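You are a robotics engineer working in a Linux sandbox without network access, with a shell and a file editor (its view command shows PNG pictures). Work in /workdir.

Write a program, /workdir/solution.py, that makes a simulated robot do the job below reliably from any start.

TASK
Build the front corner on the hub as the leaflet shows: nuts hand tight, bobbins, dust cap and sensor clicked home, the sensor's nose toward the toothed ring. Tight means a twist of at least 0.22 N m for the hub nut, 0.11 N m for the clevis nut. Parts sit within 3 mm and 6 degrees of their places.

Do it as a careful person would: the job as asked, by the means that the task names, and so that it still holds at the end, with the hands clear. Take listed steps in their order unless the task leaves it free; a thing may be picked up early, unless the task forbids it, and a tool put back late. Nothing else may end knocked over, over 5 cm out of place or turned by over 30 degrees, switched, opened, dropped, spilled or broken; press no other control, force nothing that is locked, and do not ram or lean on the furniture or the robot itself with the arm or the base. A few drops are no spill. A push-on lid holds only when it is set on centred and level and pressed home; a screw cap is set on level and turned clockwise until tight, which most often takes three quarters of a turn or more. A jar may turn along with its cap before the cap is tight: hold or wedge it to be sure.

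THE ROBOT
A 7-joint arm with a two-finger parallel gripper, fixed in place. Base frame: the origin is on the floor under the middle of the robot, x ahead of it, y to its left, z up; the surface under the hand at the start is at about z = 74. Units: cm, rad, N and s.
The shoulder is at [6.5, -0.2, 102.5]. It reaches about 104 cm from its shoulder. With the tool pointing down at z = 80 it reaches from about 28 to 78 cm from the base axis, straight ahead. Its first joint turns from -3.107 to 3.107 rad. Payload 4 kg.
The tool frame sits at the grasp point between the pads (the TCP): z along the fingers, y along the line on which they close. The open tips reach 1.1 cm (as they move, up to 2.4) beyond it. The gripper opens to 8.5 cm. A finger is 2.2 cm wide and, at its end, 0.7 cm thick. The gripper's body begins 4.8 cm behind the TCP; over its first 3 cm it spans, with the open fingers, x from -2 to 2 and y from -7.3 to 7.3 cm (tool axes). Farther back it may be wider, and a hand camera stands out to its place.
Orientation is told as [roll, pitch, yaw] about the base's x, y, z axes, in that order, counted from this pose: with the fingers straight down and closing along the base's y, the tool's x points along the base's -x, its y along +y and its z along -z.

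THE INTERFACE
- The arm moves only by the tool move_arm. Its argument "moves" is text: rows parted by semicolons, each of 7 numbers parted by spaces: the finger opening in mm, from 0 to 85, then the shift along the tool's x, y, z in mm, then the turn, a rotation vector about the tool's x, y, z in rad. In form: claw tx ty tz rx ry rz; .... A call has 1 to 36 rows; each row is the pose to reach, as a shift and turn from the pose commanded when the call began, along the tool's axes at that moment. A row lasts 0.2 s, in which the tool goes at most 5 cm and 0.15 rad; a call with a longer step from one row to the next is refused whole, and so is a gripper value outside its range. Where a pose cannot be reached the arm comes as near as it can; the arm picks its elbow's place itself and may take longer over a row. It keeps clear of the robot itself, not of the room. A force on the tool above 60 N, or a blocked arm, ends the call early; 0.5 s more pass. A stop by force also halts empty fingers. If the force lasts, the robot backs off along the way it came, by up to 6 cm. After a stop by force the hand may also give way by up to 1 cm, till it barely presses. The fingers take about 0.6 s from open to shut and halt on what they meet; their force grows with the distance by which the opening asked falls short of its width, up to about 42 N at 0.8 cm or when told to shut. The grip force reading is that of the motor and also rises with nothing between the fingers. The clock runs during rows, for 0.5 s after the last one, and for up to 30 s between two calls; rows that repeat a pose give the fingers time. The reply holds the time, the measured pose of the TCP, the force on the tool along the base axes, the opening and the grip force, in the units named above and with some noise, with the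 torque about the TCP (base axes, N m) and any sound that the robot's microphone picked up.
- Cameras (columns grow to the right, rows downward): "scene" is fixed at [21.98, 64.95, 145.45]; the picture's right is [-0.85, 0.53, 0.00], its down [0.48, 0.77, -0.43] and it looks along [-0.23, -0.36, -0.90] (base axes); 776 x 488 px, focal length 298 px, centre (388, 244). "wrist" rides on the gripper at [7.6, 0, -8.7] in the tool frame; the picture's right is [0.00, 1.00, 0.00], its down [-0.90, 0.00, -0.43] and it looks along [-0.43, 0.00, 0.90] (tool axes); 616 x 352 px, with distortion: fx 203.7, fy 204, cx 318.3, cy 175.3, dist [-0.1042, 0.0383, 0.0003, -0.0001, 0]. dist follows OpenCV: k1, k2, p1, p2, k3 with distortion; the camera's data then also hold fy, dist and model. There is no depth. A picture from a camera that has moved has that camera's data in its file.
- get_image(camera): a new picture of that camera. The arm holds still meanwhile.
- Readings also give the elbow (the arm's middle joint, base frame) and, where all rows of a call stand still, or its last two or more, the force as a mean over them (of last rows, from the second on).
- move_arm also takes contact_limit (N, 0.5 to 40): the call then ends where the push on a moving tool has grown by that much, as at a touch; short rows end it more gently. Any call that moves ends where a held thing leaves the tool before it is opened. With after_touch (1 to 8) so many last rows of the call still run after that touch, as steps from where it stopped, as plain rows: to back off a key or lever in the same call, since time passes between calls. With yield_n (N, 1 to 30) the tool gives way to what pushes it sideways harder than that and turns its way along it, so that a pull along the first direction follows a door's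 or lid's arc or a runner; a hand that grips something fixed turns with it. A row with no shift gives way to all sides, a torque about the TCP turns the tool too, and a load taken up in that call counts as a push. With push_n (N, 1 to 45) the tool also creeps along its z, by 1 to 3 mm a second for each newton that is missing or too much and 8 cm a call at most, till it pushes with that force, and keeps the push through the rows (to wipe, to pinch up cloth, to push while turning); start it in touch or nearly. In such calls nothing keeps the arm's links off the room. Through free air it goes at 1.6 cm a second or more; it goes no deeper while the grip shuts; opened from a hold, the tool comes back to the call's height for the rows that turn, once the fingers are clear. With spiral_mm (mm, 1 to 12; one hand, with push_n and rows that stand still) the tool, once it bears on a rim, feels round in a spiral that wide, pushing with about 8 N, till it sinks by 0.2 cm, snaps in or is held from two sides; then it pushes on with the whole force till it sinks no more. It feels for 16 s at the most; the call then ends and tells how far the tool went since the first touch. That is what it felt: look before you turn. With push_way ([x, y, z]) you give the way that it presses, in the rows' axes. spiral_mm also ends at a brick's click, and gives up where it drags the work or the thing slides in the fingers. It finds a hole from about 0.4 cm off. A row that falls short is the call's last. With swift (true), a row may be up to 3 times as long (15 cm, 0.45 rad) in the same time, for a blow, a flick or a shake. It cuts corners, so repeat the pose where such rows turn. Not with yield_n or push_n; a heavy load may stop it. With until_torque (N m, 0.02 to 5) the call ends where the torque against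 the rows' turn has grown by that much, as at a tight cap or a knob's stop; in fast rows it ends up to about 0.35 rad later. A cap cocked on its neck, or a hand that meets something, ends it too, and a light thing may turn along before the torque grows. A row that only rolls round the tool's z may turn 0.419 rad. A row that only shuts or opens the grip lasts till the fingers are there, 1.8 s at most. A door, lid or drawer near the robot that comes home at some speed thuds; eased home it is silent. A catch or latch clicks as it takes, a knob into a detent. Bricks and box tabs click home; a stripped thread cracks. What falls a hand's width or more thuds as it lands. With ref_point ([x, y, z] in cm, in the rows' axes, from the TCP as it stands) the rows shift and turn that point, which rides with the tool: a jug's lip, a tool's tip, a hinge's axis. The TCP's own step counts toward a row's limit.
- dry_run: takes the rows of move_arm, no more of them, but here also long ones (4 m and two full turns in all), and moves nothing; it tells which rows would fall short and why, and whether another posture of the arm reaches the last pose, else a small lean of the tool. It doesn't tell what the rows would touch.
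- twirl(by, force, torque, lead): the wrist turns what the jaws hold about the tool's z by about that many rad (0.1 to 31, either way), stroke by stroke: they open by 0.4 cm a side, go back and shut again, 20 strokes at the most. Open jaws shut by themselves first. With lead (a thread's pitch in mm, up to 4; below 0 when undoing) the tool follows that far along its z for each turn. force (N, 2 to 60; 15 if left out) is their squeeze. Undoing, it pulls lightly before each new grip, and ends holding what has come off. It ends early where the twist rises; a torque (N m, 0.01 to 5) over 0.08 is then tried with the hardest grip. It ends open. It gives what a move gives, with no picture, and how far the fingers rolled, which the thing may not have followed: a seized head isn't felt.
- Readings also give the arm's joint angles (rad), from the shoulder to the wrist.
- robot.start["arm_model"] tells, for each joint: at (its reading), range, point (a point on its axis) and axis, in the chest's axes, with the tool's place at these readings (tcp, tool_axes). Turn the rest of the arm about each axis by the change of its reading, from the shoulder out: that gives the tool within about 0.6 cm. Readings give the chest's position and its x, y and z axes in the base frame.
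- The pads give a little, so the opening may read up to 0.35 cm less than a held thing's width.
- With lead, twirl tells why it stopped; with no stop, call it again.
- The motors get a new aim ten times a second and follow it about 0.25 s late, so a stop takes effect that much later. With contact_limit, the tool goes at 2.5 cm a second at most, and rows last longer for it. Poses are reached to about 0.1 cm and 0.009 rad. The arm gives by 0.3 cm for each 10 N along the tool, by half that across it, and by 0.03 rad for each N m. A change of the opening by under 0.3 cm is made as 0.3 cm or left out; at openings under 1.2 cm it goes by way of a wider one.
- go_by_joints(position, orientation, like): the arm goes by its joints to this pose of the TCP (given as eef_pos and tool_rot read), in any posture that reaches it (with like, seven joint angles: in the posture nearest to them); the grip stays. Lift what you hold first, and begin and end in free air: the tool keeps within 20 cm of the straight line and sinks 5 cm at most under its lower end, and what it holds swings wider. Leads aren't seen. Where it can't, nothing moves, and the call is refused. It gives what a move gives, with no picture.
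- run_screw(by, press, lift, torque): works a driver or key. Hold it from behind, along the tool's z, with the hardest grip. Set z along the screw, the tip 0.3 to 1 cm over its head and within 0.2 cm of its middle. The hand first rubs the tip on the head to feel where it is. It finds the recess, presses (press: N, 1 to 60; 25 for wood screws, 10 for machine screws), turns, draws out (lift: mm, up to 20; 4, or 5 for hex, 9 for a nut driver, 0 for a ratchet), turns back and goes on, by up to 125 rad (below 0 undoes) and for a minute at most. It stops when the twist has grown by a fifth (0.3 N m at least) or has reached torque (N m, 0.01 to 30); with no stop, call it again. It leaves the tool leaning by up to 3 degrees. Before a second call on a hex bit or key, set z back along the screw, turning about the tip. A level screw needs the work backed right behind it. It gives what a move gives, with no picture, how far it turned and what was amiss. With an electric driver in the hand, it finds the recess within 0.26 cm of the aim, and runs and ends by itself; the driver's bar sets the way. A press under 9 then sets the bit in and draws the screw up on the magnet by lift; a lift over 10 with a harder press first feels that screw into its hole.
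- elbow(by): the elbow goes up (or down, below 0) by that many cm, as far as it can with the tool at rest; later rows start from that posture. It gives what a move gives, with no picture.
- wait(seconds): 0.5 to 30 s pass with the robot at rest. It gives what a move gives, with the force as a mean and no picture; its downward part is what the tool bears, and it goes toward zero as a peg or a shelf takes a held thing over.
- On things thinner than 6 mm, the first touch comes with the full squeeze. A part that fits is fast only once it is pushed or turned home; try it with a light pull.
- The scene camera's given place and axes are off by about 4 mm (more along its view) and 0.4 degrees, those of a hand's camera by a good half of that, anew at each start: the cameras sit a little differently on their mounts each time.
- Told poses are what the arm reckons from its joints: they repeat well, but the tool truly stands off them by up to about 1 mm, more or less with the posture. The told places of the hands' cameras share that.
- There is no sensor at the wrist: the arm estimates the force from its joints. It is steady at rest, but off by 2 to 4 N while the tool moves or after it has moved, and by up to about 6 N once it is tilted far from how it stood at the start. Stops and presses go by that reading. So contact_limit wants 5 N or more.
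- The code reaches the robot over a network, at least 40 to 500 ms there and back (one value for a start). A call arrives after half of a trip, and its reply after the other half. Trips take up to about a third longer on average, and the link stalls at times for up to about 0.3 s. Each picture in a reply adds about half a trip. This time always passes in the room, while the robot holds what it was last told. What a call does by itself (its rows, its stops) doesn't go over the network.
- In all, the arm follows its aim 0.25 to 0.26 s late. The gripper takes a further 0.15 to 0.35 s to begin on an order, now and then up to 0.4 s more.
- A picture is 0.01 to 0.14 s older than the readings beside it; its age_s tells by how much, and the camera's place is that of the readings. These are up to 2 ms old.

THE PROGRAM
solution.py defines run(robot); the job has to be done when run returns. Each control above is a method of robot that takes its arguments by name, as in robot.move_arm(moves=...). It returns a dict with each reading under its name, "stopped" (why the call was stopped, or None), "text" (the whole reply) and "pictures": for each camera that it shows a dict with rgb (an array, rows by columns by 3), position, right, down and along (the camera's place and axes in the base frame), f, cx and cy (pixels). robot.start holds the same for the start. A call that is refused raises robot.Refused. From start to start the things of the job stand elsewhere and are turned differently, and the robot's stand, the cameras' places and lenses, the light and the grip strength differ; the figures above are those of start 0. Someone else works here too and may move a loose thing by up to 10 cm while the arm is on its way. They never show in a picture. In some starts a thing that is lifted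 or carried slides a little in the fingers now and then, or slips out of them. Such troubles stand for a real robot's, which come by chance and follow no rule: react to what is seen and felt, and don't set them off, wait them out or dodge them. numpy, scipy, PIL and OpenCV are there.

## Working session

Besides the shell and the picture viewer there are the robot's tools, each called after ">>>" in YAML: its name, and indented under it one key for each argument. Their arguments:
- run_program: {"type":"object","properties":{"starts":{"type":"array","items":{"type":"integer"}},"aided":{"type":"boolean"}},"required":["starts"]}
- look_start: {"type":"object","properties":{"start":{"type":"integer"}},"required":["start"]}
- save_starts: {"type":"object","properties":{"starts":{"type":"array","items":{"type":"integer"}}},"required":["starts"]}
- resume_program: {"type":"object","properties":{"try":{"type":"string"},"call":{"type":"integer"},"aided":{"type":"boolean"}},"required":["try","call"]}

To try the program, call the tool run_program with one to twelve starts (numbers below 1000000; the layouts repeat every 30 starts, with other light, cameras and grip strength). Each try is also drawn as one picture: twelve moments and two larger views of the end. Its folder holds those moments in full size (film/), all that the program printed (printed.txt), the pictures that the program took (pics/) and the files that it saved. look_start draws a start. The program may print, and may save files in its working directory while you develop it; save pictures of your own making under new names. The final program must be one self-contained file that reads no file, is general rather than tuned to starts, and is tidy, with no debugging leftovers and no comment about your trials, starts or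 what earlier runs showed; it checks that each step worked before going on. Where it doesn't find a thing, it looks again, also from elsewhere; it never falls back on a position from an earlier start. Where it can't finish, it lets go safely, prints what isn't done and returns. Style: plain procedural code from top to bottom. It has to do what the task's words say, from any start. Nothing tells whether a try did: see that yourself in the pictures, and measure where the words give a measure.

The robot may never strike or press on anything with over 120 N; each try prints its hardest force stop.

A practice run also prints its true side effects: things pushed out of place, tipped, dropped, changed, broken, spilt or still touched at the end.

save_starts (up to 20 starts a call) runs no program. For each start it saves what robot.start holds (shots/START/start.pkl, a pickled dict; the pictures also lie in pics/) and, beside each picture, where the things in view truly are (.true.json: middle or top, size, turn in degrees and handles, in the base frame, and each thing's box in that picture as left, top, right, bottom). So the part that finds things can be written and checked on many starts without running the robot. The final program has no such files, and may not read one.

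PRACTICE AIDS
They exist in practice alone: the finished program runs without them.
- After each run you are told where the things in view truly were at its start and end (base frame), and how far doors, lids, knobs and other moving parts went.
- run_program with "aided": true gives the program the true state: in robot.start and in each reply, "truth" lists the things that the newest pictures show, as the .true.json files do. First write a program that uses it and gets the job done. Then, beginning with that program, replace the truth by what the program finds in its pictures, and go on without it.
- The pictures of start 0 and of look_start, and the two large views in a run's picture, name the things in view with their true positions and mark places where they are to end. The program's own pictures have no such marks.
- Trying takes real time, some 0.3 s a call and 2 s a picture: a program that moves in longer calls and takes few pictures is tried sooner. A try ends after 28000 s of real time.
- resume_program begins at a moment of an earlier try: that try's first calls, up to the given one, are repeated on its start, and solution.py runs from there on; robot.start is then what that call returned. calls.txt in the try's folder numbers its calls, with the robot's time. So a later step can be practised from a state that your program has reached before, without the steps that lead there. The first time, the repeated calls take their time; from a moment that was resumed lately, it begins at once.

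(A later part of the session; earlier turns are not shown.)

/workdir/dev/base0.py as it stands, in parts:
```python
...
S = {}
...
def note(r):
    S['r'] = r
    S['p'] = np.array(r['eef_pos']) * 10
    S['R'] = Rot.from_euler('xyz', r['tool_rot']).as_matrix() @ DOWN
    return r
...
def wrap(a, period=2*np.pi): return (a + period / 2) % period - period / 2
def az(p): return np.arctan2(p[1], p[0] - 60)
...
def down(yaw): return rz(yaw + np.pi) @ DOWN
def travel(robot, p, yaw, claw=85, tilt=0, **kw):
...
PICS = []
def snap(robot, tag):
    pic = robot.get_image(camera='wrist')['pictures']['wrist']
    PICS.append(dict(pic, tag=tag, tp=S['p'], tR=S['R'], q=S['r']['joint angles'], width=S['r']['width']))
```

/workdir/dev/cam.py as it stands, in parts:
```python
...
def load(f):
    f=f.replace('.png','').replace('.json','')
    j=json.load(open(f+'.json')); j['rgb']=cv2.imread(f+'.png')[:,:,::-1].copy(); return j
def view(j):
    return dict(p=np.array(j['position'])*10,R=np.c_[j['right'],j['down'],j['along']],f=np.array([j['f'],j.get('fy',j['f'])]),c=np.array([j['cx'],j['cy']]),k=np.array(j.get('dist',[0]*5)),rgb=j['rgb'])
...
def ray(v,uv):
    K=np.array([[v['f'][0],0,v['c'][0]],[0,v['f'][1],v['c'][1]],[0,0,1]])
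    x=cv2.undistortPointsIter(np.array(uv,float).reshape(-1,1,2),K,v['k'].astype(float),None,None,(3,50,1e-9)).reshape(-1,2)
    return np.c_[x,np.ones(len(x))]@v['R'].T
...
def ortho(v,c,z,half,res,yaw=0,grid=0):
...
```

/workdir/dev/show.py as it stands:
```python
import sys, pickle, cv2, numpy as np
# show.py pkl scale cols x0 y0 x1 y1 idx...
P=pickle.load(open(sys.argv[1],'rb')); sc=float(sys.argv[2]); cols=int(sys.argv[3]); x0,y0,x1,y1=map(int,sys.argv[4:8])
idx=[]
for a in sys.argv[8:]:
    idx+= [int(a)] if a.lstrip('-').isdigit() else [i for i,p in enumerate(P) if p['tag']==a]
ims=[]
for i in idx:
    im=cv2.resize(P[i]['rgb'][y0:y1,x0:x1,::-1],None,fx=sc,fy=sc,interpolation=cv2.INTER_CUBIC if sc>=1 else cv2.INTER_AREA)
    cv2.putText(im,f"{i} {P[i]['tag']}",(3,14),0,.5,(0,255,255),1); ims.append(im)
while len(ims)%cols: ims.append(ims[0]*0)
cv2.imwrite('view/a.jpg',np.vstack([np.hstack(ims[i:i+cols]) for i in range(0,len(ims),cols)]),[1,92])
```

View /workdir/view/b.jpg

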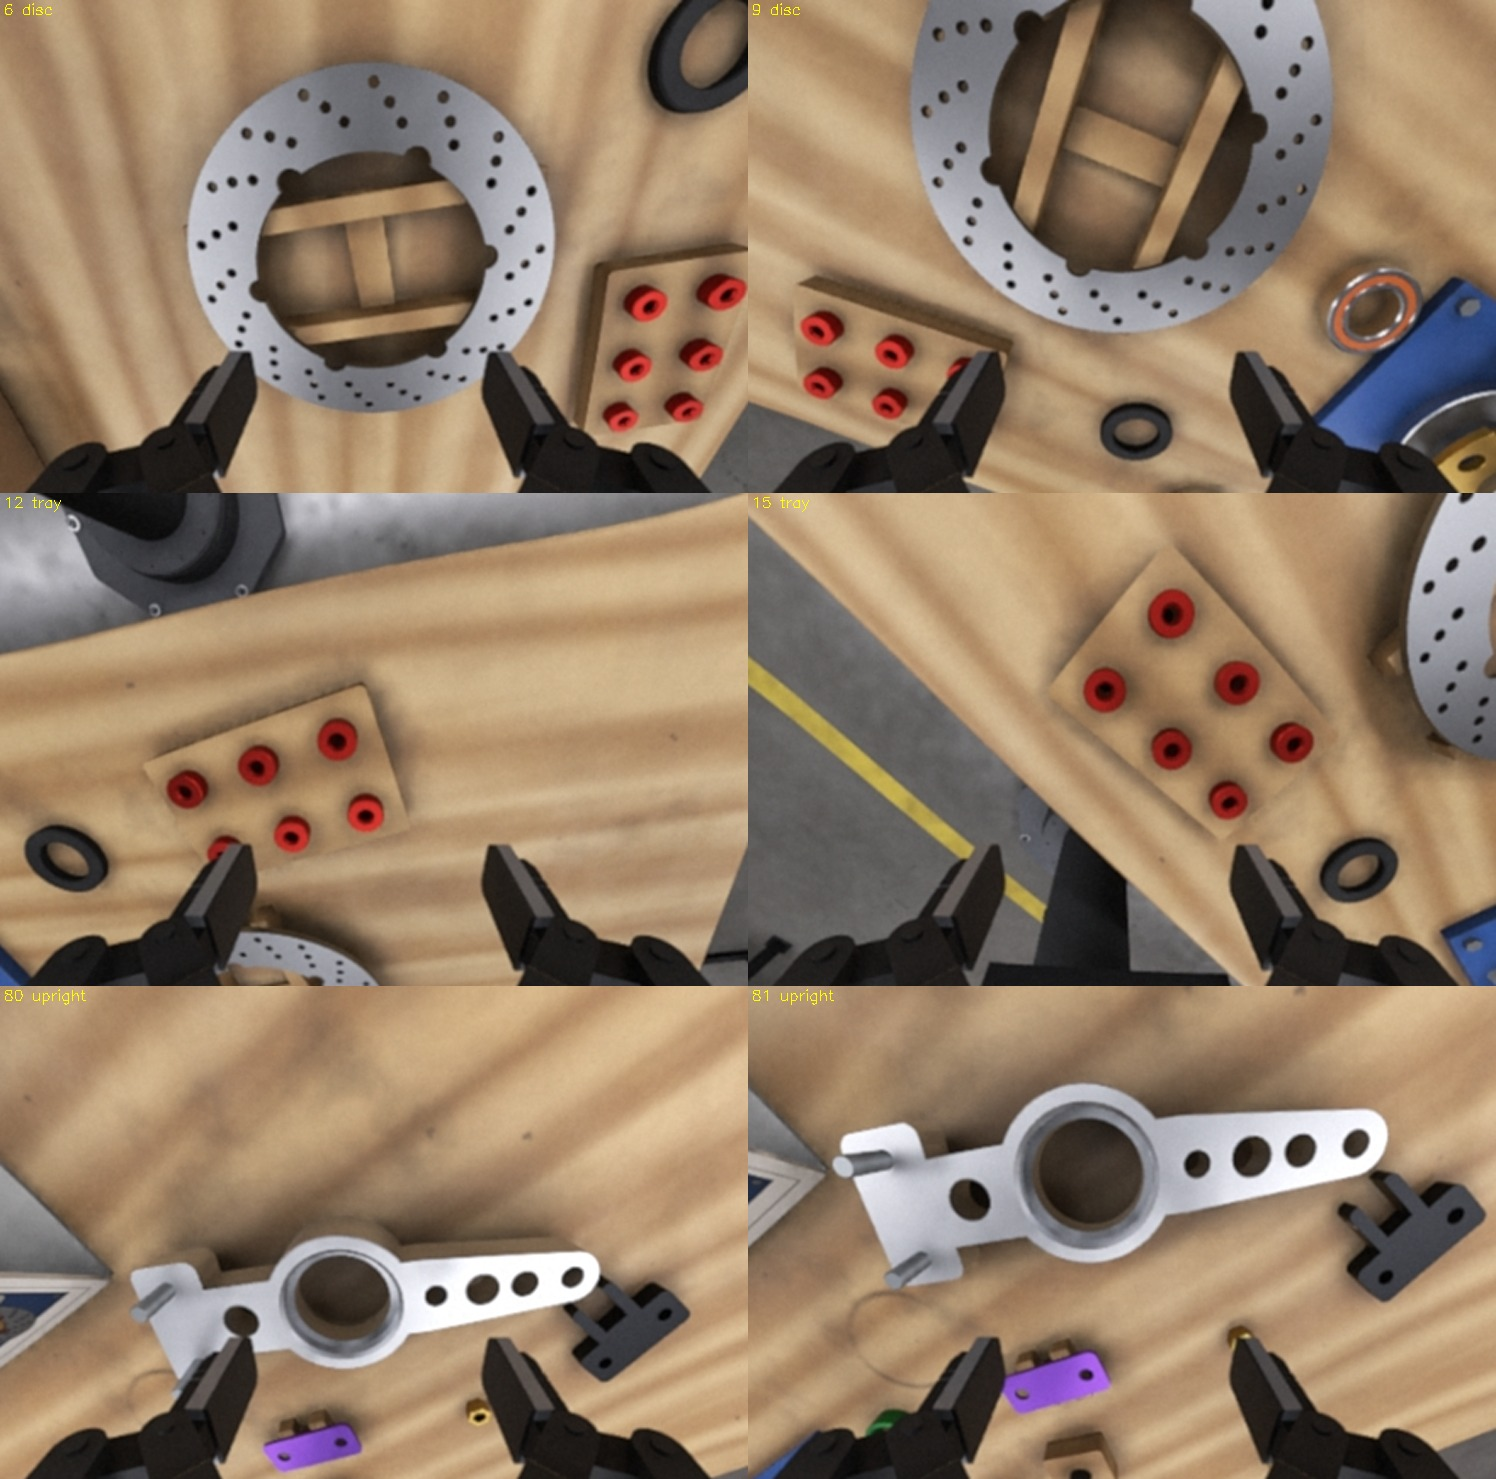

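View /workdir/view/c.jpg

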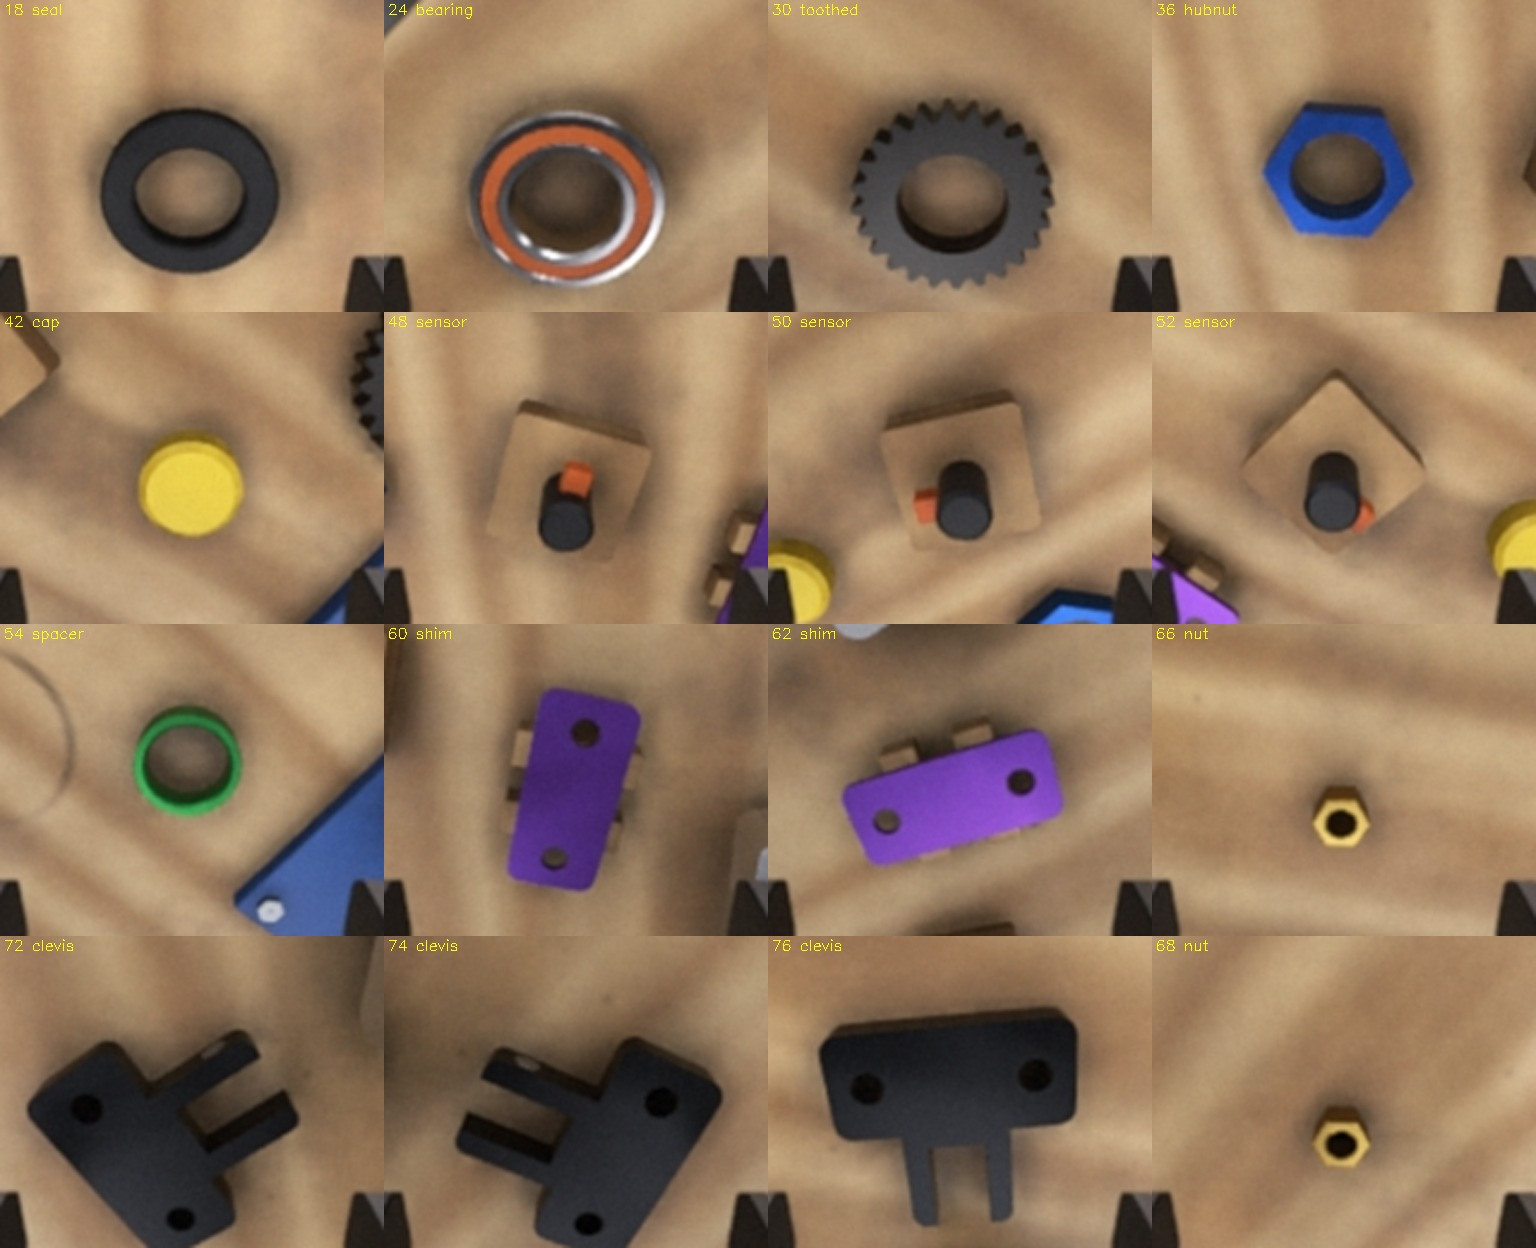

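View /workdir/view/a.jpg

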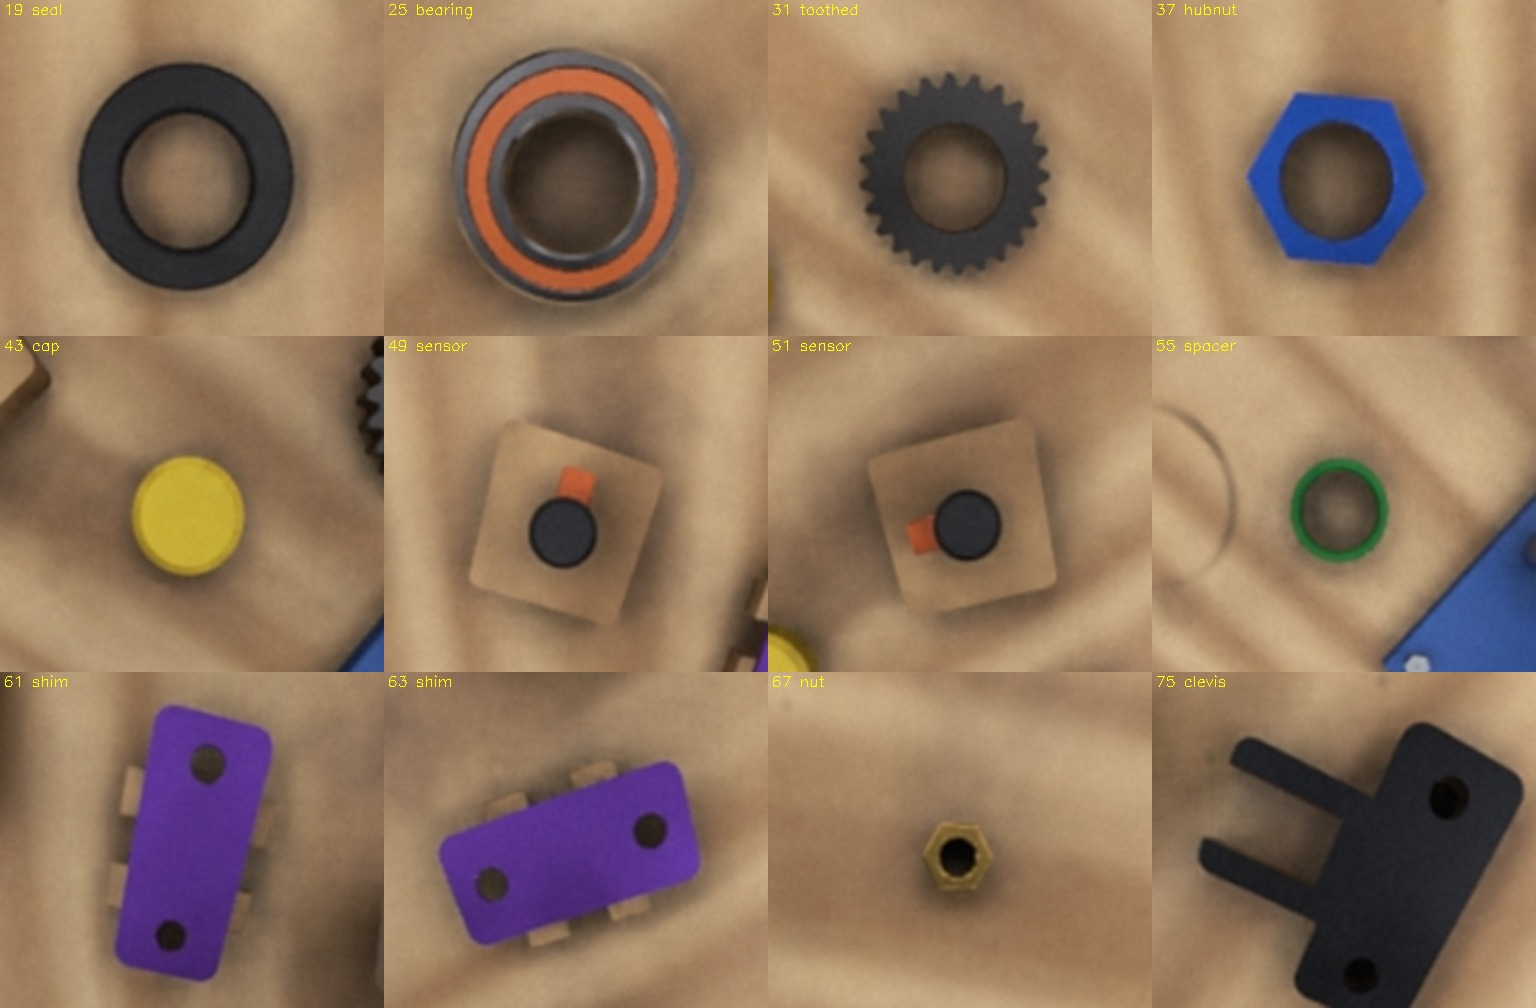

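```bash
cd /workdir
python3 - <<'E'
import sys; sys.path.insert(0,'dev')
from cam import *
import pickle
P=pickle.load(open('runs/005_start14/pics.pkl','rb')); V=[view(p) for p in P]
def tri(obs):
    A=np.zeros((3,3));b=np.zeros(3)
    for i,u in obs:
        d=ray(V[i],u)[0]; d/=np.linalg.norm(d); M=np.eye(3)-np.outer(d,d); A+=M; b+=M@V[i]['p']
    return np.linalg.solve(A,b).round(1)
def px(i,x,y): return (i,((x-748*(i%2)+.5)/1.7-.5+100,(y-493*(i//2)+.5)/1.7-.5))
print('post',tri([px(0,323,330),px(1,1066,249),px(2,482,731),px(3,1241,631),px(4,301,1129)]))
print('post',tri([px(0,491,242),px(1,1253,142),px(2,297,625),px(4,320,1322),px(5,1062,1244)]))
print('post',tri([px(0,307,133),px(2,316,822),px(3,1056,742),px(4,485,1233),px(5,1246,1135)]))
print('hole',tri([px(0,340,188),px(1,1086,73),px(3,1080,694),px(4,432,1236),px(5,1188,1135)]))
print('top',tri([px(0,377,308),px(1,1127,144),px(2,363,796),px(3,1110,632),px(4,367,1303),px(5,1117,1145)]))
print('pin',tri([px(0,289,423),px(1,1025,338),px(2,584,765),px(3,1363,633),px(4,225,1053)]))
print('corner',tri([px(0,336,27),px(2,249,821),px(3,986,752),px(4,521,1275),px(5,1284,1201)]))
print('corner',tri([px(0,546,168),px(1,1312,67),px(2,213,604),px(4,350,1361),px(5,1098,1301)]))
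print('corner',tri([px(0,383,391),px(1,1132,335),px(2,558,598),px(4,172,1129),px(5,897,1023)]))
for p in P[:6]:
    print(p['tR'].T@(np.array(p['position'])*10-p['tp']), (p['tR'].T@np.c_[p['right'],p['down'],p['along']]).T.round(4).ravel(), p['age_s'])
a=ortho(V[3],(408,338),780,(80,80),0.25,np.radians(-45),grid=10)
b=ortho(V[6],(228,583),761,(95,80),0.25,np.radians(-37),grid=10)
c=ortho(V[81],(778,108),773,(140,50),0.2,np.radians(-73),grid=10)
d=np.hstack([ortho(V[75],(774,-44),752,(40,40),0.16,np.radians(-119),grid=10),ortho(V[61],(648,127),755,(24,40),0.16,np.radians(30),grid=10),ortho(V[49],(566,105),775,(20,20),0.08,np.radians(-65),grid=10)])
W=1402
pad=lambda i:cv2.copyMakeBorder(i,0,0,0,W-i.shape[1],0)
cv2.imwrite('view/a.jpg',np.vstack([pad(np.hstack([a,b])),pad(c),pad(d)]))
E
```

```text
post [460.6 286.  785.3]
post [429.4 407.  786.6]
post [339.5 319.4 785.2]
hole [373.1 327.7 790. ]
top [410.2 337.5 873.7]
pin [483.4 263.4 843.6]
corner [288.9 350.  757.4]
corner [399.1 457.8 757.1]
corner [550.4 306.4 755.2]
[ 75.94876093  -0.82807821 -86.8       ] [-0.000e+00  9.999e-01 -8.000e-04 -9.019e-01 -3.000e-04 -4.318e-01
 -4.319e-01  7.000e-04  9.020e-01] 0.102
[ 75.70526368  -0.52664388 -86.82433816] [ 1.000e-04  1.000e+00 -1.100e-03 -9.016e-01 -3.000e-04 -4.327e-01
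 -4.326e-01  1.100e-03  9.016e-01] 0.087
[ 75.30651088   0.65939641 -86.55105207] [ 0.0018  1.     -0.0015 -0.9025  0.001  -0.4305 -0.4306  0.0022  0.9025] 0.111
[ 75.58465552   0.90690361 -86.44788821] [-5.000e-04  1.000e+00 -2.000e-03 -9.028e-01 -1.300e-03 -4.301e-01
 -4.301e-01  1.600e-03  9.028e-01] 0.096
[ 76.56491092  -0.11490065 -86.47063787] [ 1.600e-03  1.000e+00  1.100e-03 -9.030e-01  1.900e-03 -4.297e-01
 -4.297e-01 -4.000e-04  9.030e-01] 0.107
[ 76.70241321   0.22277393 -86.63111554] [-3.000e-04  1.000e+00 -4.000e-04 -9.024e-01 -4.000e-04 -4.309e-01
 -4.309e-01  2.000e-04  9.024e-01] 0.078
```

View /workdir/view/a.jpg

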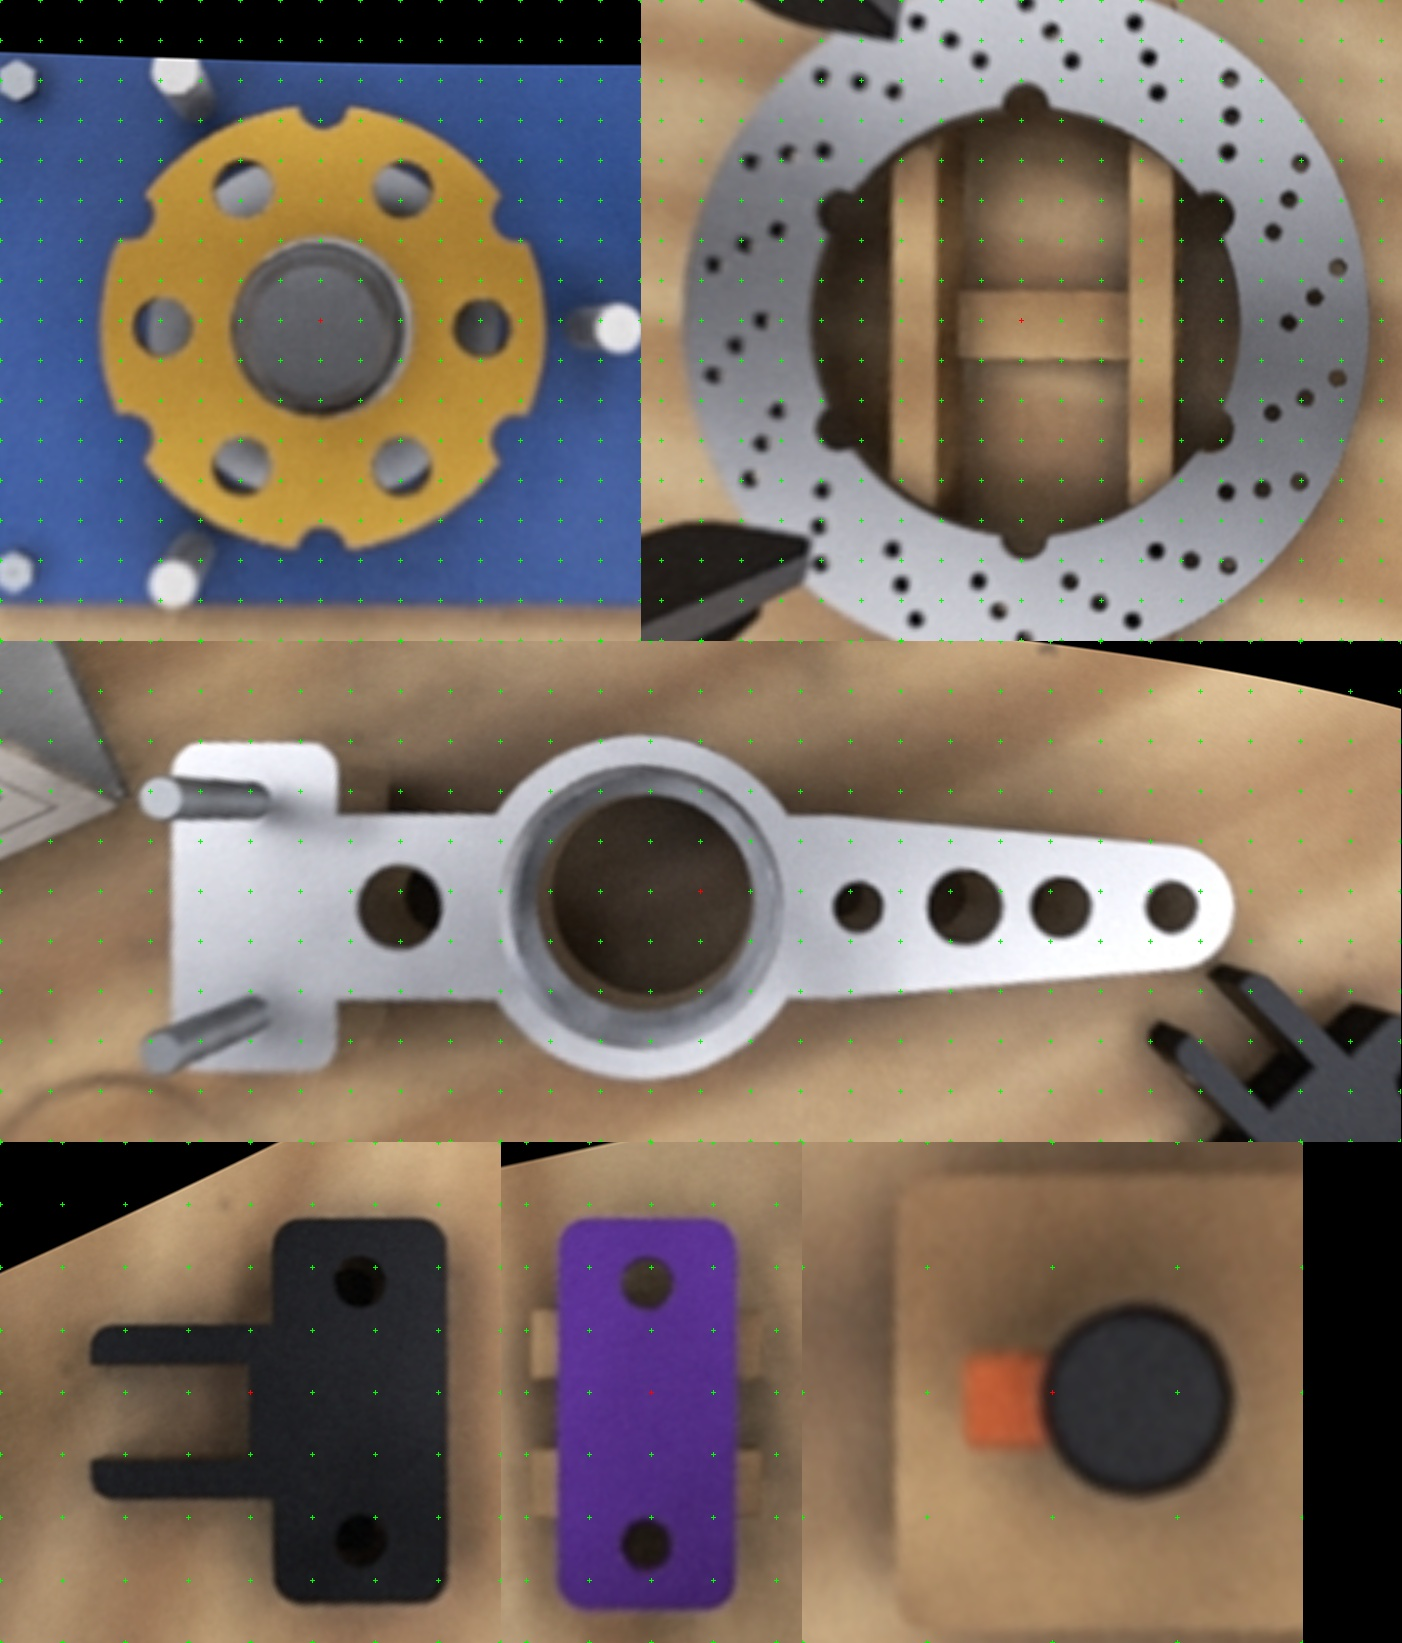

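```bash
cd /workdir; python3 - <<'E'
import sys; sys.path.insert(0,'dev')
from cam import *
import pickle
from scipy.spatial.transform import Rotation as Rot
np.set_printoptions(suppress=True,linewidth=200)
P=pickle.load(open('runs/005_start14/pics.pkl','rb'))
O=np.array([p['tR'].T@(np.array(p['position'])*10-p['tp']) for p in P]); print(O.mean(0),O.std(0))
Rs=Rot.from_matrix([p['tR'].T@np.c_[p['right'],p['down'],p['along']] for p in P]); m=Rs.mean(); print(m.as_matrix().T.round(4))
for i,p in enumerate(P[:30]):
    print(i,p['tag'],(p['tR']@(O[i]-O.mean(0))).round(2),(O[i]-O.mean(0)).round(2), ((Rs[i]*m.inv()).as_rotvec()*1000).round(1))
for s in range(8):
    d=pickle.load(open(f'shots/{s}/start.pkl','rb')); p=d['pictures']['wrist']
    R=Rot.from_euler('xyz',d['tool_rot']).as_matrix()@np.diag([-1,1,-1.])
    print(s,(R.T@(p['position']-d['eef_pos'])*10).round(2),(R.T@np.c_[p['right'],p['down'],p['along']]).T.round(4).ravel(), (np.array(d['arm_model']['tcp'])+d['chest position']-d['eef_pos']).round(2))
E
```

```text
[ 75.7733408    0.04606544 -86.49973633] [0.57806114 0.60427697 0.24203765]
[[ 0.0005  1.     -0.0002]
 [-0.9025  0.0004 -0.4308]
 [-0.4308  0.0004  0.9025]]
0 hub [-0.41 -0.79  0.3 ] [ 0.18 -0.87 -0.3 ] [-0.6 -1.2  0.5]
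1 hub [-0.09 -0.57  0.32] [-0.07 -0.57 -0.32] [-1.  -2.1  0.3]
2 hub [ 0.09 -0.77  0.05] [-0.47  0.61 -0.05] [-1.4  0.2 -1.3]
3 hub [ 0.46 -0.75 -0.05] [-0.19  0.86  0.05] [-1.8  0.7  1. ]
4 hub [ 0.34 -0.73 -0.03] [ 0.79 -0.16  0.03] [ 1.3  1.2 -1.1]
5 hub [ 0.05 -0.95  0.13] [ 0.93  0.18 -0.13] [-0.2 -0.1  0.8]
6 disc [-0.14 -0.48  0.15] [ 0.25  0.43 -0.15] [-0.   2.   0.1]
7 disc [ 0.08 -0.7   0.2 ] [ 0.56  0.43 -0.2 ] [0.  0.3 0.2]
8 disc [-0.39 -0.96 -0.15] [-1.03 -0.11  0.15] [-0.7  0.6  1. ]
9 disc [ 0.06 -0.9  -0.05] [-0.85  0.31  0.05] [-0.3 -0.8 -0.3]
10 disc [ 0.13 -0.84  0.03] [ 0.08 -0.85 -0.03] [-0.3 -0.7  1.4]
11 disc [ 0.45 -0.66  0.32] [-0.27 -0.75 -0.33] [ 1.6 -1.7 -0.7]
12 tray [-0.07 -0.73  0.07] [ 0.47 -0.56 -0.07] [ 1.6 -0.4 -0.5]
13 tray [-0.12 -0.9   0.17] [ 0.61 -0.68 -0.17] [ 0.6  0.2 -0.4]
14 tray [-0.07 -0.87 -0.05] [-0.86 -0.13  0.05] [-1.1 -0.  -0.7]
15 tray [-0.24 -0.71 -0.2 ] [-0.69 -0.29  0.2 ] [-0.6 -0.   0.8]
16 tray [ 0.08 -0.66 -0.17] [0.36 0.55 0.16] [-0.1  1.5 -0.6]
17 tray [ 0.13 -0.92 -0.2 ] [0.52 0.77 0.2 ] [-0.3  0.2  0.2]
18 seal [-0.11 -0.53 -0.15] [0.32 0.44 0.15] [ 0.3  1.7 -0.3]
19 seal [-0.02 -0.88 -0.55] [0.64 0.6  0.55] [ 0.4 -0.4  0.8]
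20 seal [ 0.15 -0.92  0.3 ] [-0.83  0.43 -0.3 ] [-1.4  0.5  0.3]
21 seal [ 0.07 -0.91  0.05] [-0.84  0.35 -0.05] [ 0.6 -0.9  0.2]
22 seal [ 0.33 -0.65  0.27] [-0.18 -0.71 -0.28] [1.4 0.3 1.4]
23 seal [-0.09 -0.86  0.  ] [ 0.27 -0.82  0.  ] [ 2.3 -0.5  0.2]
24 bearing [ 0.17 -1.12  0.  ] [-0.09 -1.13 -0.  ] [-0.7 -0.5 -0.7]
25 bearing [-0.62 -0.65 -0.08] [ 0.67 -0.61  0.07] [ 1.3 -1.3 -0.4]
26 bearing [-0.04 -0.84  0.25] [-0.77  0.33 -0.25] [-0.7  0.9 -1.3]
27 bearing [-0.04 -0.46  0.02] [-0.43  0.16 -0.02] [-0.8 -0.1 -0.2]
28 bearing [ 0.06 -0.74  0.  ] [ 0.66  0.36 -0.01] [0.5 1.4 0.5]
29 bearing [-0.04 -0.89  0.15] [ 0.72  0.52 -0.15] [ 0.4 -0.   0.1]
0 [ 75.9   0.5 -86.6] [ 0.0012  1.      0.0009 -0.9026  0.0014 -0.4305 -0.4305 -0.0003  0.9026] [ 0.   -0.02  0.02]
1 [ 75.11  -0.08 -86.48] [ 0.0006  1.     -0.0001 -0.9024  0.0005 -0.4308 -0.4308  0.0004  0.9024] [ 0.    0.   -0.02]
2 [ 75.73   0.42 -86.55] [ 0.001   1.     -0.0007 -0.9029  0.0006 -0.43   -0.43    0.001   0.9029] [0.01 0.   0.  ]
3 [ 75.4  -0.8 -86.1] [-0.001   1.     -0.0001 -0.9024 -0.001  -0.4309 -0.4309 -0.0004  0.9024] [ 0.01 -0.04 -0.03]
4 [ 75.3   0.1 -86.3] [-0.0015  1.     -0.001  -0.9022 -0.0018 -0.4314 -0.4314  0.0002  0.9022] [-0.01  0.01  0.  ]
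5 [ 75.85  -0.77 -86.61] [-0.0007  1.     -0.0001 -0.903  -0.0008 -0.4296 -0.4296 -0.0002  0.903 ] [ 0.01 -0.02  0.  ]
6 [ 75.6    0.45 -86.7 ] [-0.0013  1.     -0.0004 -0.9027 -0.0014 -0.4302 -0.4302 -0.0002  0.9027] [ 0.02 -0.04  0.01]
7 [ 75.3  -0.2 -86.7] [ 0.      1.     -0.0003 -0.9022 -0.0001 -0.4315 -0.4315  0.0002  0.9022] [ 0.   -0.02 -0.01]
```

```bash
cd /workdir; python3 - <<'E'
import sys; sys.path.insert(0,'dev')
from cam import *
import pickle
for s in range(30):
    d=pickle.load(open(f'shots/{s}/start.pkl','rb'))
    out=[]
    for c in ('scene','wrist'):
        v=view(d['pictures'][c])
        im=ortho(v,(450,150),748,(450,600),2).astype(float)
        m=((im[...,0]>1.35*im[...,2]+5)&(im[...,1]>im[...,2])).astype(np.uint8)
        m=cv2.morphologyEx(m,cv2.MORPH_CLOSE,np.ones((9,9)))
        cs=cv2.findContours(m,0,1)[0]
        if not cs: continue
        k=max(cs,key=cv2.contourArea); (x,y),(w,h),a=cv2.minAreaRect(k)
        if w<h: w,h,a=h,w,a-90
        out.append((round(x*2),round(750-2*y),round(w*2),round(h*2),round(-a)))
    print(s,out)
E
```

```text
0 [(395, 436, 228, 160, -45), (389, 428, 239, 161, -45)]
1 [(490, 382, 253, 164, -45), (488, 396, 221, 158, -45)]
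2 [(377, 502, 229, 164, -44), (386, 502, 226, 162, -46)]
3 [(376, 364, 228, 164, -45), (384, 364, 225, 161, -45)]
4 [(463, 362, 228, 163, -45), (460, 359, 244, 163, -45)]
5 [(418, 401, 226, 165, -45), (419, 404, 229, 166, -45)]
6 [(530, 361, 227, 160, -44), (532, 359, 243, 163, -45)]
7 [(349, 469, 229, 161, -45), (352, 470, 226, 163, -45)]
8 [(427, 461, 238, 158, -45), (414, 471, 228, 160, -45)]
9 [(524, 37, 230, 160, 90), (528, 34, 220, 156, -90)]
10 [(490, 483, 225, 160, -45), (492, 464, 232, 164, -45)]
11 [(517, 415, 222, 161, -45), (526, 438, 229, 164, -45)]
12 [(420, 404, 229, 181, -45), (420, 397, 233, 160, -45)]
13 [(386, 436, 226, 163, -45), (382, 433, 228, 163, -45)]
14 [(415, 329, 226, 164, -45), (423, 321, 232, 158, -45)]
15 [(344, 464, 223, 163, -45), (350, 466, 225, 161, -45)]
16 [(321, 430, 247, 163, -45), (312, 433, 222, 160, -45)]
17 [(384, 364, 235, 163, -45), (385, 365, 226, 161, -45)]
18 [(385, 358, 242, 161, -45), (381, 365, 226, 161, -45)]
19 [(368, 420, 221, 163, -44), (384, 434, 223, 158, -45)]
20 [(386, 360, 229, 164, -45), (384, 361, 225, 163, -45)]
21 [(459, 446, 228, 164, -45), (459, 427, 240, 160, -45)]
22 [(423, 395, 232, 161, -45), (424, 396, 229, 163, -45)]
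23 [(531, 32, 228, 162, -90), (531, 30, 232, 162, -90)]
24 [(426, 474, 225, 161, -45), (419, 466, 223, 160, -45)]
25 [(519, 24, 252, 162, 90), (530, 34, 228, 160, -90)]
26 [(424, 386, 223, 161, -45), (418, 399, 225, 160, -45)]
27 [(635, -9, 238, 162, -90), (631, -17, 222, 158, -90)]
28 [(492, 400, 232, 161, -45), (485, 394, 226, 163, -45)]
29 [(679, 87, 226, 162, -90), (680, 85, 222, 160, -90)]
```

```bash
cd /workdir
cat > dev/e3.py <<'E'
def raw(robot, rows, **kw):
    return note(robot.move_arm(moves=';'.join(' '.join('%.4f' % v for v in r) for r in rows), **kw))
def say(tag):
    r = S['r']; print(tag, r['clock'], r['eef_pos'], r['tool_rot'], r['wrist_force'], r['width'], r['grip_force'], r['joint angles'], r['stopped'])
def run(robot):
    note(robot.start)
    hub = np.array([369., 439, 0])
    def at(c, yaw, off, z, tilt=0, claw=85):
        travel(robot, [c[0] - off * np.cos(yaw), c[1] - off * np.sin(yaw), z], yaw, claw=claw, tilt=tilt); say('at')
    a = az(hub)
    r = note(robot.go_by_joints(position=[33, 39, 105], orientation=[0, 0, float(wrap(a + np.pi))], like=[a, 0.3, 0, 1.5, 0, 1.3, 0])); print(r['text'])
    for w in (0, 1.5, 2.9, -1.5):
        at(hub, a + w, 50, 900); snap(robot, 'hub')
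    for i in range(3):
        note(robot.wait(seconds=0.5)); say('rest'); snap(robot, 'rest')
    for i in range(6):
        raw(robot, [[85, 0.2, 0, 0, 0, 0, 0]]); say('step')
    snap(robot, 'step')
    for i in range(4):
        raw(robot, [[85, 0, -0.4, 0, 0, 0, 0]]); say('stepy')
    snap(robot, 'step')
    for i in range(4):
        raw(robot, [[85, 0, 0, 0, 0, 0.003, 0]]); say('steprot')
    snap(robot, 'step')
    for w in (-1.5, 0.0, 1.5):
        at(hub, a + w, -10, 900, tilt=-0.6); snap(robot, 'hubside')
    at(hub, a + 1.5, -45, 850, tilt=-0.8); snap(robot, 'hubside')
    at(hub, a + 1.5, 0, 930)
    up = np.array([608., 269]); yaw = np.radians(-49 - 90)
    at(up, az(up) - 2.6, 0, 930)
    at(up, az(up) - 2.6, 60, 830); snap(robot, 'upright')
    at(up, az(up) - 2.6, 0, 830); snap(robot, 'upright')
    at(up, az(up) - 2.6, -20, 815, tilt=-0.8); snap(robot, 'upside')
    se = np.array([515., 199])
    at(se, az(up) - 2.6, -20, 815, tilt=-0.8)
    at(se, az(up) - 2.6, -25, 775, tilt=-0.8); snap(robot, 'sensorside')
    at(se, az(up) - 2.6, -25, 850)
    free = np.array([545., 60])
    at(free, az(free), 0, 850)
    at(free, az(free), 0, 800)
    for w in (85, 70, 55, 40, 25, 14, 0):
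        raw(robot, [[w, 0, 0, 0, 0, 0, 0]]); say('claw'); snap(robot, 'fingers')
    for w in (0, 20, 40, 60, 85):
        raw(robot, [[w, 0, 0, 0, 0, 0, 0]])
        at(free, az(free), 0, 772, claw=w)
        r = raw(robot, [[w, 0, 0, k, 0, 0, 0] for k in np.arange(1, 30)], contact_limit=6); say('touch %d' % w)
        note(robot.wait(seconds=0.5)); say('rest')
        raw(robot, [[w, 0, 0, 2, 0, 0, 0]] * 3); say('deeper')
        raw(robot, [[w, 0, 0, -20, 0, 0, 0]] * 2); say('up')
    print(r['text'])
    pickle.dump(PICS, open('pics.pkl', 'wb'))
E
python3 - <<'E'
exec(open('/workdir/dev/base0.py').read())
R=down(0)@Rot.from_euler('y',0.6).as_matrix(); print(R.round(2), np.arcsin(-R[2,0]))
E
```

```text
[[ 0.83 -0.    0.56]
 [-0.   -1.   -0.  ]
 [ 0.56  0.   -0.83]] -0.5999999999999999
```

```bash
cd /workdir; sed -i 's/at(hub, a + w, -10, 900, tilt=-0.6)/at(hub, a + w, -10, 900, tilt=0.5)/; s/at(hub, a + 1.5, -45, 850, tilt=-0.8)/at(hub, a + 1.5, -40, 900, tilt=0.6); at(hub, a + 1.5, -25, 845, tilt=0.7)/; s/815, tilt=-0.8/815, tilt=0.7/g; s/775, tilt=-0.8/790, tilt=0.7/' dev/e3.py; cat dev/base0.py dev/e3.py > solution.py
```

```text
(no output)
```

>>> run_program:
  starts: [19]

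```text
start 19: the program ran to its end; ended at 182 s after 101 calls; force stops 0; side effects: none; picture: runs/006_start19/film.png
truly, at the start (base frame, cm): floating brake disc middle [17.9, 71.8, 75.8], turned -41.0 degrees; seal ring middle [17.1, 48.5, 74.4], turned -73.0 degrees; wheel bearing middle [28.0, 60.5, 74.6], turned 11.0 degrees; bearing spacer middle [22.3, 39.1, 74.7], turned 26.0 degrees; front upright middle [60.8, 26.9, 76.9], turned -49.0 degrees; wheel bearing middle [27.4, 31.5, 74.6], turned -173.0 degrees; toothed speed ring middle [34.7, 26.3, 74.5], turned -41.0 degrees; camber shim middle [60.5, 12.6, 75.3], turned 50.0 degrees; ball joint clevis middle [71.1, 32.9, 74.6], turned 175.0 degrees; hub nut middle [42.2, 17.0, 74.6], turned -55.0 degrees; dust cap middle [44.0, 25.7, 74.7], turned -20.0 degrees; speed sensor middle [51.3, 20.1, 76.3], turned -45.0 degrees; clevis nut middle [47.7, 9.2, 74.5], turned 177.0 degrees; clevis nut middle [63.0, 6.9, 74.5], turned -46.0 degrees; sensor rest middle [51.5, 19.9, 74.8], turned -45.0 degrees; shim rest middle [60.5, 12.6, 74.6], turned -40.0 degrees
truly, at the end (base frame, cm): floating brake disc middle [17.9, 71.8, 75.8], turned -41.0 degrees; seal ring middle [17.1, 48.5, 74.4], turned -73.0 degrees; wheel bearing middle [28.0, 60.5, 74.6], turned 11.0 degrees; bearing spacer middle [22.3, 39.1, 74.7], turned 26.0 degrees; front upright middle [60.8, 26.9, 76.9], turned -49.0 degrees; wheel bearing middle [27.4, 31.5, 74.6], turned -173.0 degrees; toothed speed ring middle [34.7, 26.3, 74.5], turned -41.0 degrees; camber shim middle [60.5, 12.6, 75.3], turned 50.0 degrees; hub nut middle [42.2, 17.0, 74.6], turned -55.0 degrees; dust cap middle [44.0, 25.7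, 74.7], turned -20.0 degrees; speed sensor middle [51.3, 20.1, 76.3], turned -45.0 degrees; clevis nut middle [47.7, 9.2, 74.5], turned 177.0 degrees; clevis nut middle [63.0, 6.9, 74.5], turned -46.0 degrees; shim rest middle [60.5, 12.6, 74.6], turned -40.0 degrees; sensor rest middle [51.5, 19.9, 74.8], turned -45.0 degrees
0.105, 1.707, -0.12, 0.654, 0.106] None
deeper 154.3 [54.53, 5.98, 76.26] [0.0, 0.002, -3.02] [-1.9, 0.1, 4.5] 4.0 0.2 [0.185, 0.785, 0.105, 1.705, -0.12, 0.656, 0.106] None
up 155.7 [54.49, 5.98, 78.06] [0.002, 0.002, -3.02] [-0.1, -0.8, 1.2] 4.0 0.0 [0.19, 0.75, 0.11, 1.7, -0.115, 0.695, 0.101] None
at 159.0 [54.52, 6.0, 77.21] [0.0, 0.002, -3.02] [-0.7, 0.2, 1.6] 6.01 0.1 [0.188, 0.768, 0.106, 1.703, -0.117, 0.675, 0.101] None
touch 60 163.5 [54.51, 5.97, 75.92] [0.0, 0.002, -3.02] [-1.7, -0.6, 2.6] 6.01 0.0 [0.185, 0.792, 0.101, 1.709, -0.12, 0.648, 0.105] stopped in row 17: the force on the tool changed by as much as was asked; the commanded pose now lies on the row's line, as far along as the tool got
rest 165.0 [54.54, 5.99, 75.92] [0.0, 0.002, -3.02] [-1.6, -0.5, 2.2] 6.01 0.0 [0.185, 0.792, 0.101, 1.707, -0.12, 0.646, 0.105] None
deeper 166.6 [54.54, 5.98, 75.92] [0.0, 0.002, -3.02] [-2.7, -0.6, 6.0] 6.01 0.1 [0.185, 0.792, 0.101, 1.707, -0.12, 0.648, 0.105] None
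up 168.0 [54.56, 5.95, 77.74] [0.0, -0.002, -3.02] [-0.5, -0.9, 2.3] 6.01 0.0 [0.187, 0.759, 0.106, 1.696, -0.113, 0.693, 0.101] None
at 171.0 [54.43, 5.98, 77.2] [0.0, -0.002, -3.011] [-0.5, 0.2, 2.0] 8.5 0.1 [0.185, 0.768, 0.103, 1.703, -0.113, 0.677, 0.106] None
touch 85 177.1 [54.47, 5.95, 75.14] [0.0, -0.002, -3.011] [-1.1, -0.3, 2.0] 8.53 0.0 [0.18, 0.808, 0.096, 1.709, -0.117, 0.632, 0.112] stopped in row 25: the force on the tool changed by as much as was asked; the commanded pose now lies on the row's line, as far along as the tool got
rest 178.7 [54.48, 5.95, 75.14] [0.0, 0.0, -3.011] [-0.8, -0.2, 1.8] 8.53 0.2 [0.18, 0.808, 0.096, 1.709, -0.117, 0.632, 0.112] None
deeper 180.3 [54.49, 5.96, 75.13] [0.0, 0.0, -3.011] [-1.8, -0.3, 5.0] 8.53 1.0 [0.18, 0.808, 0.096, 1.71, -0.117, 0.63, 0.112] None
up 181.8 [54.52, 6.08, 76.93] [0.0, 0.0, -3.009] [0.0, -0.3, 2.3] 8.5 0.0 [0.187, 0.773, 0.099, 1.702, -0.112, 0.672, 0.105] None
clock: 177.1
eef_pos: [54.47, 5.95, 75.14]
tool_rot: [0.0, -0.002, -3.011]
wrist_force: [-1.1, -0.3, 2.0]
ft_torque: [0.02, -0.25, -0.01]
width: 8.53
grip_force: 0.0
joint angles: [0.18, 0.808, 0.096, 1.709, -0.117, 0.632, 0.112]
elbow: [36.1, 4.9, 131.5]
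joints allow a turn about the tool's z of: [4.014, -4.014]
chest position: [0.01, 0.01, 102.47]
chest axes: [[1.0, 0.0, 0.0], [0.0, 1.0, 0.0], [0.0, 0.0, 1.0]]
stopped in row 25: the force on the tool changed by as much as was asked; the commanded pose now lies on the row's line, as far along as the tool got
```

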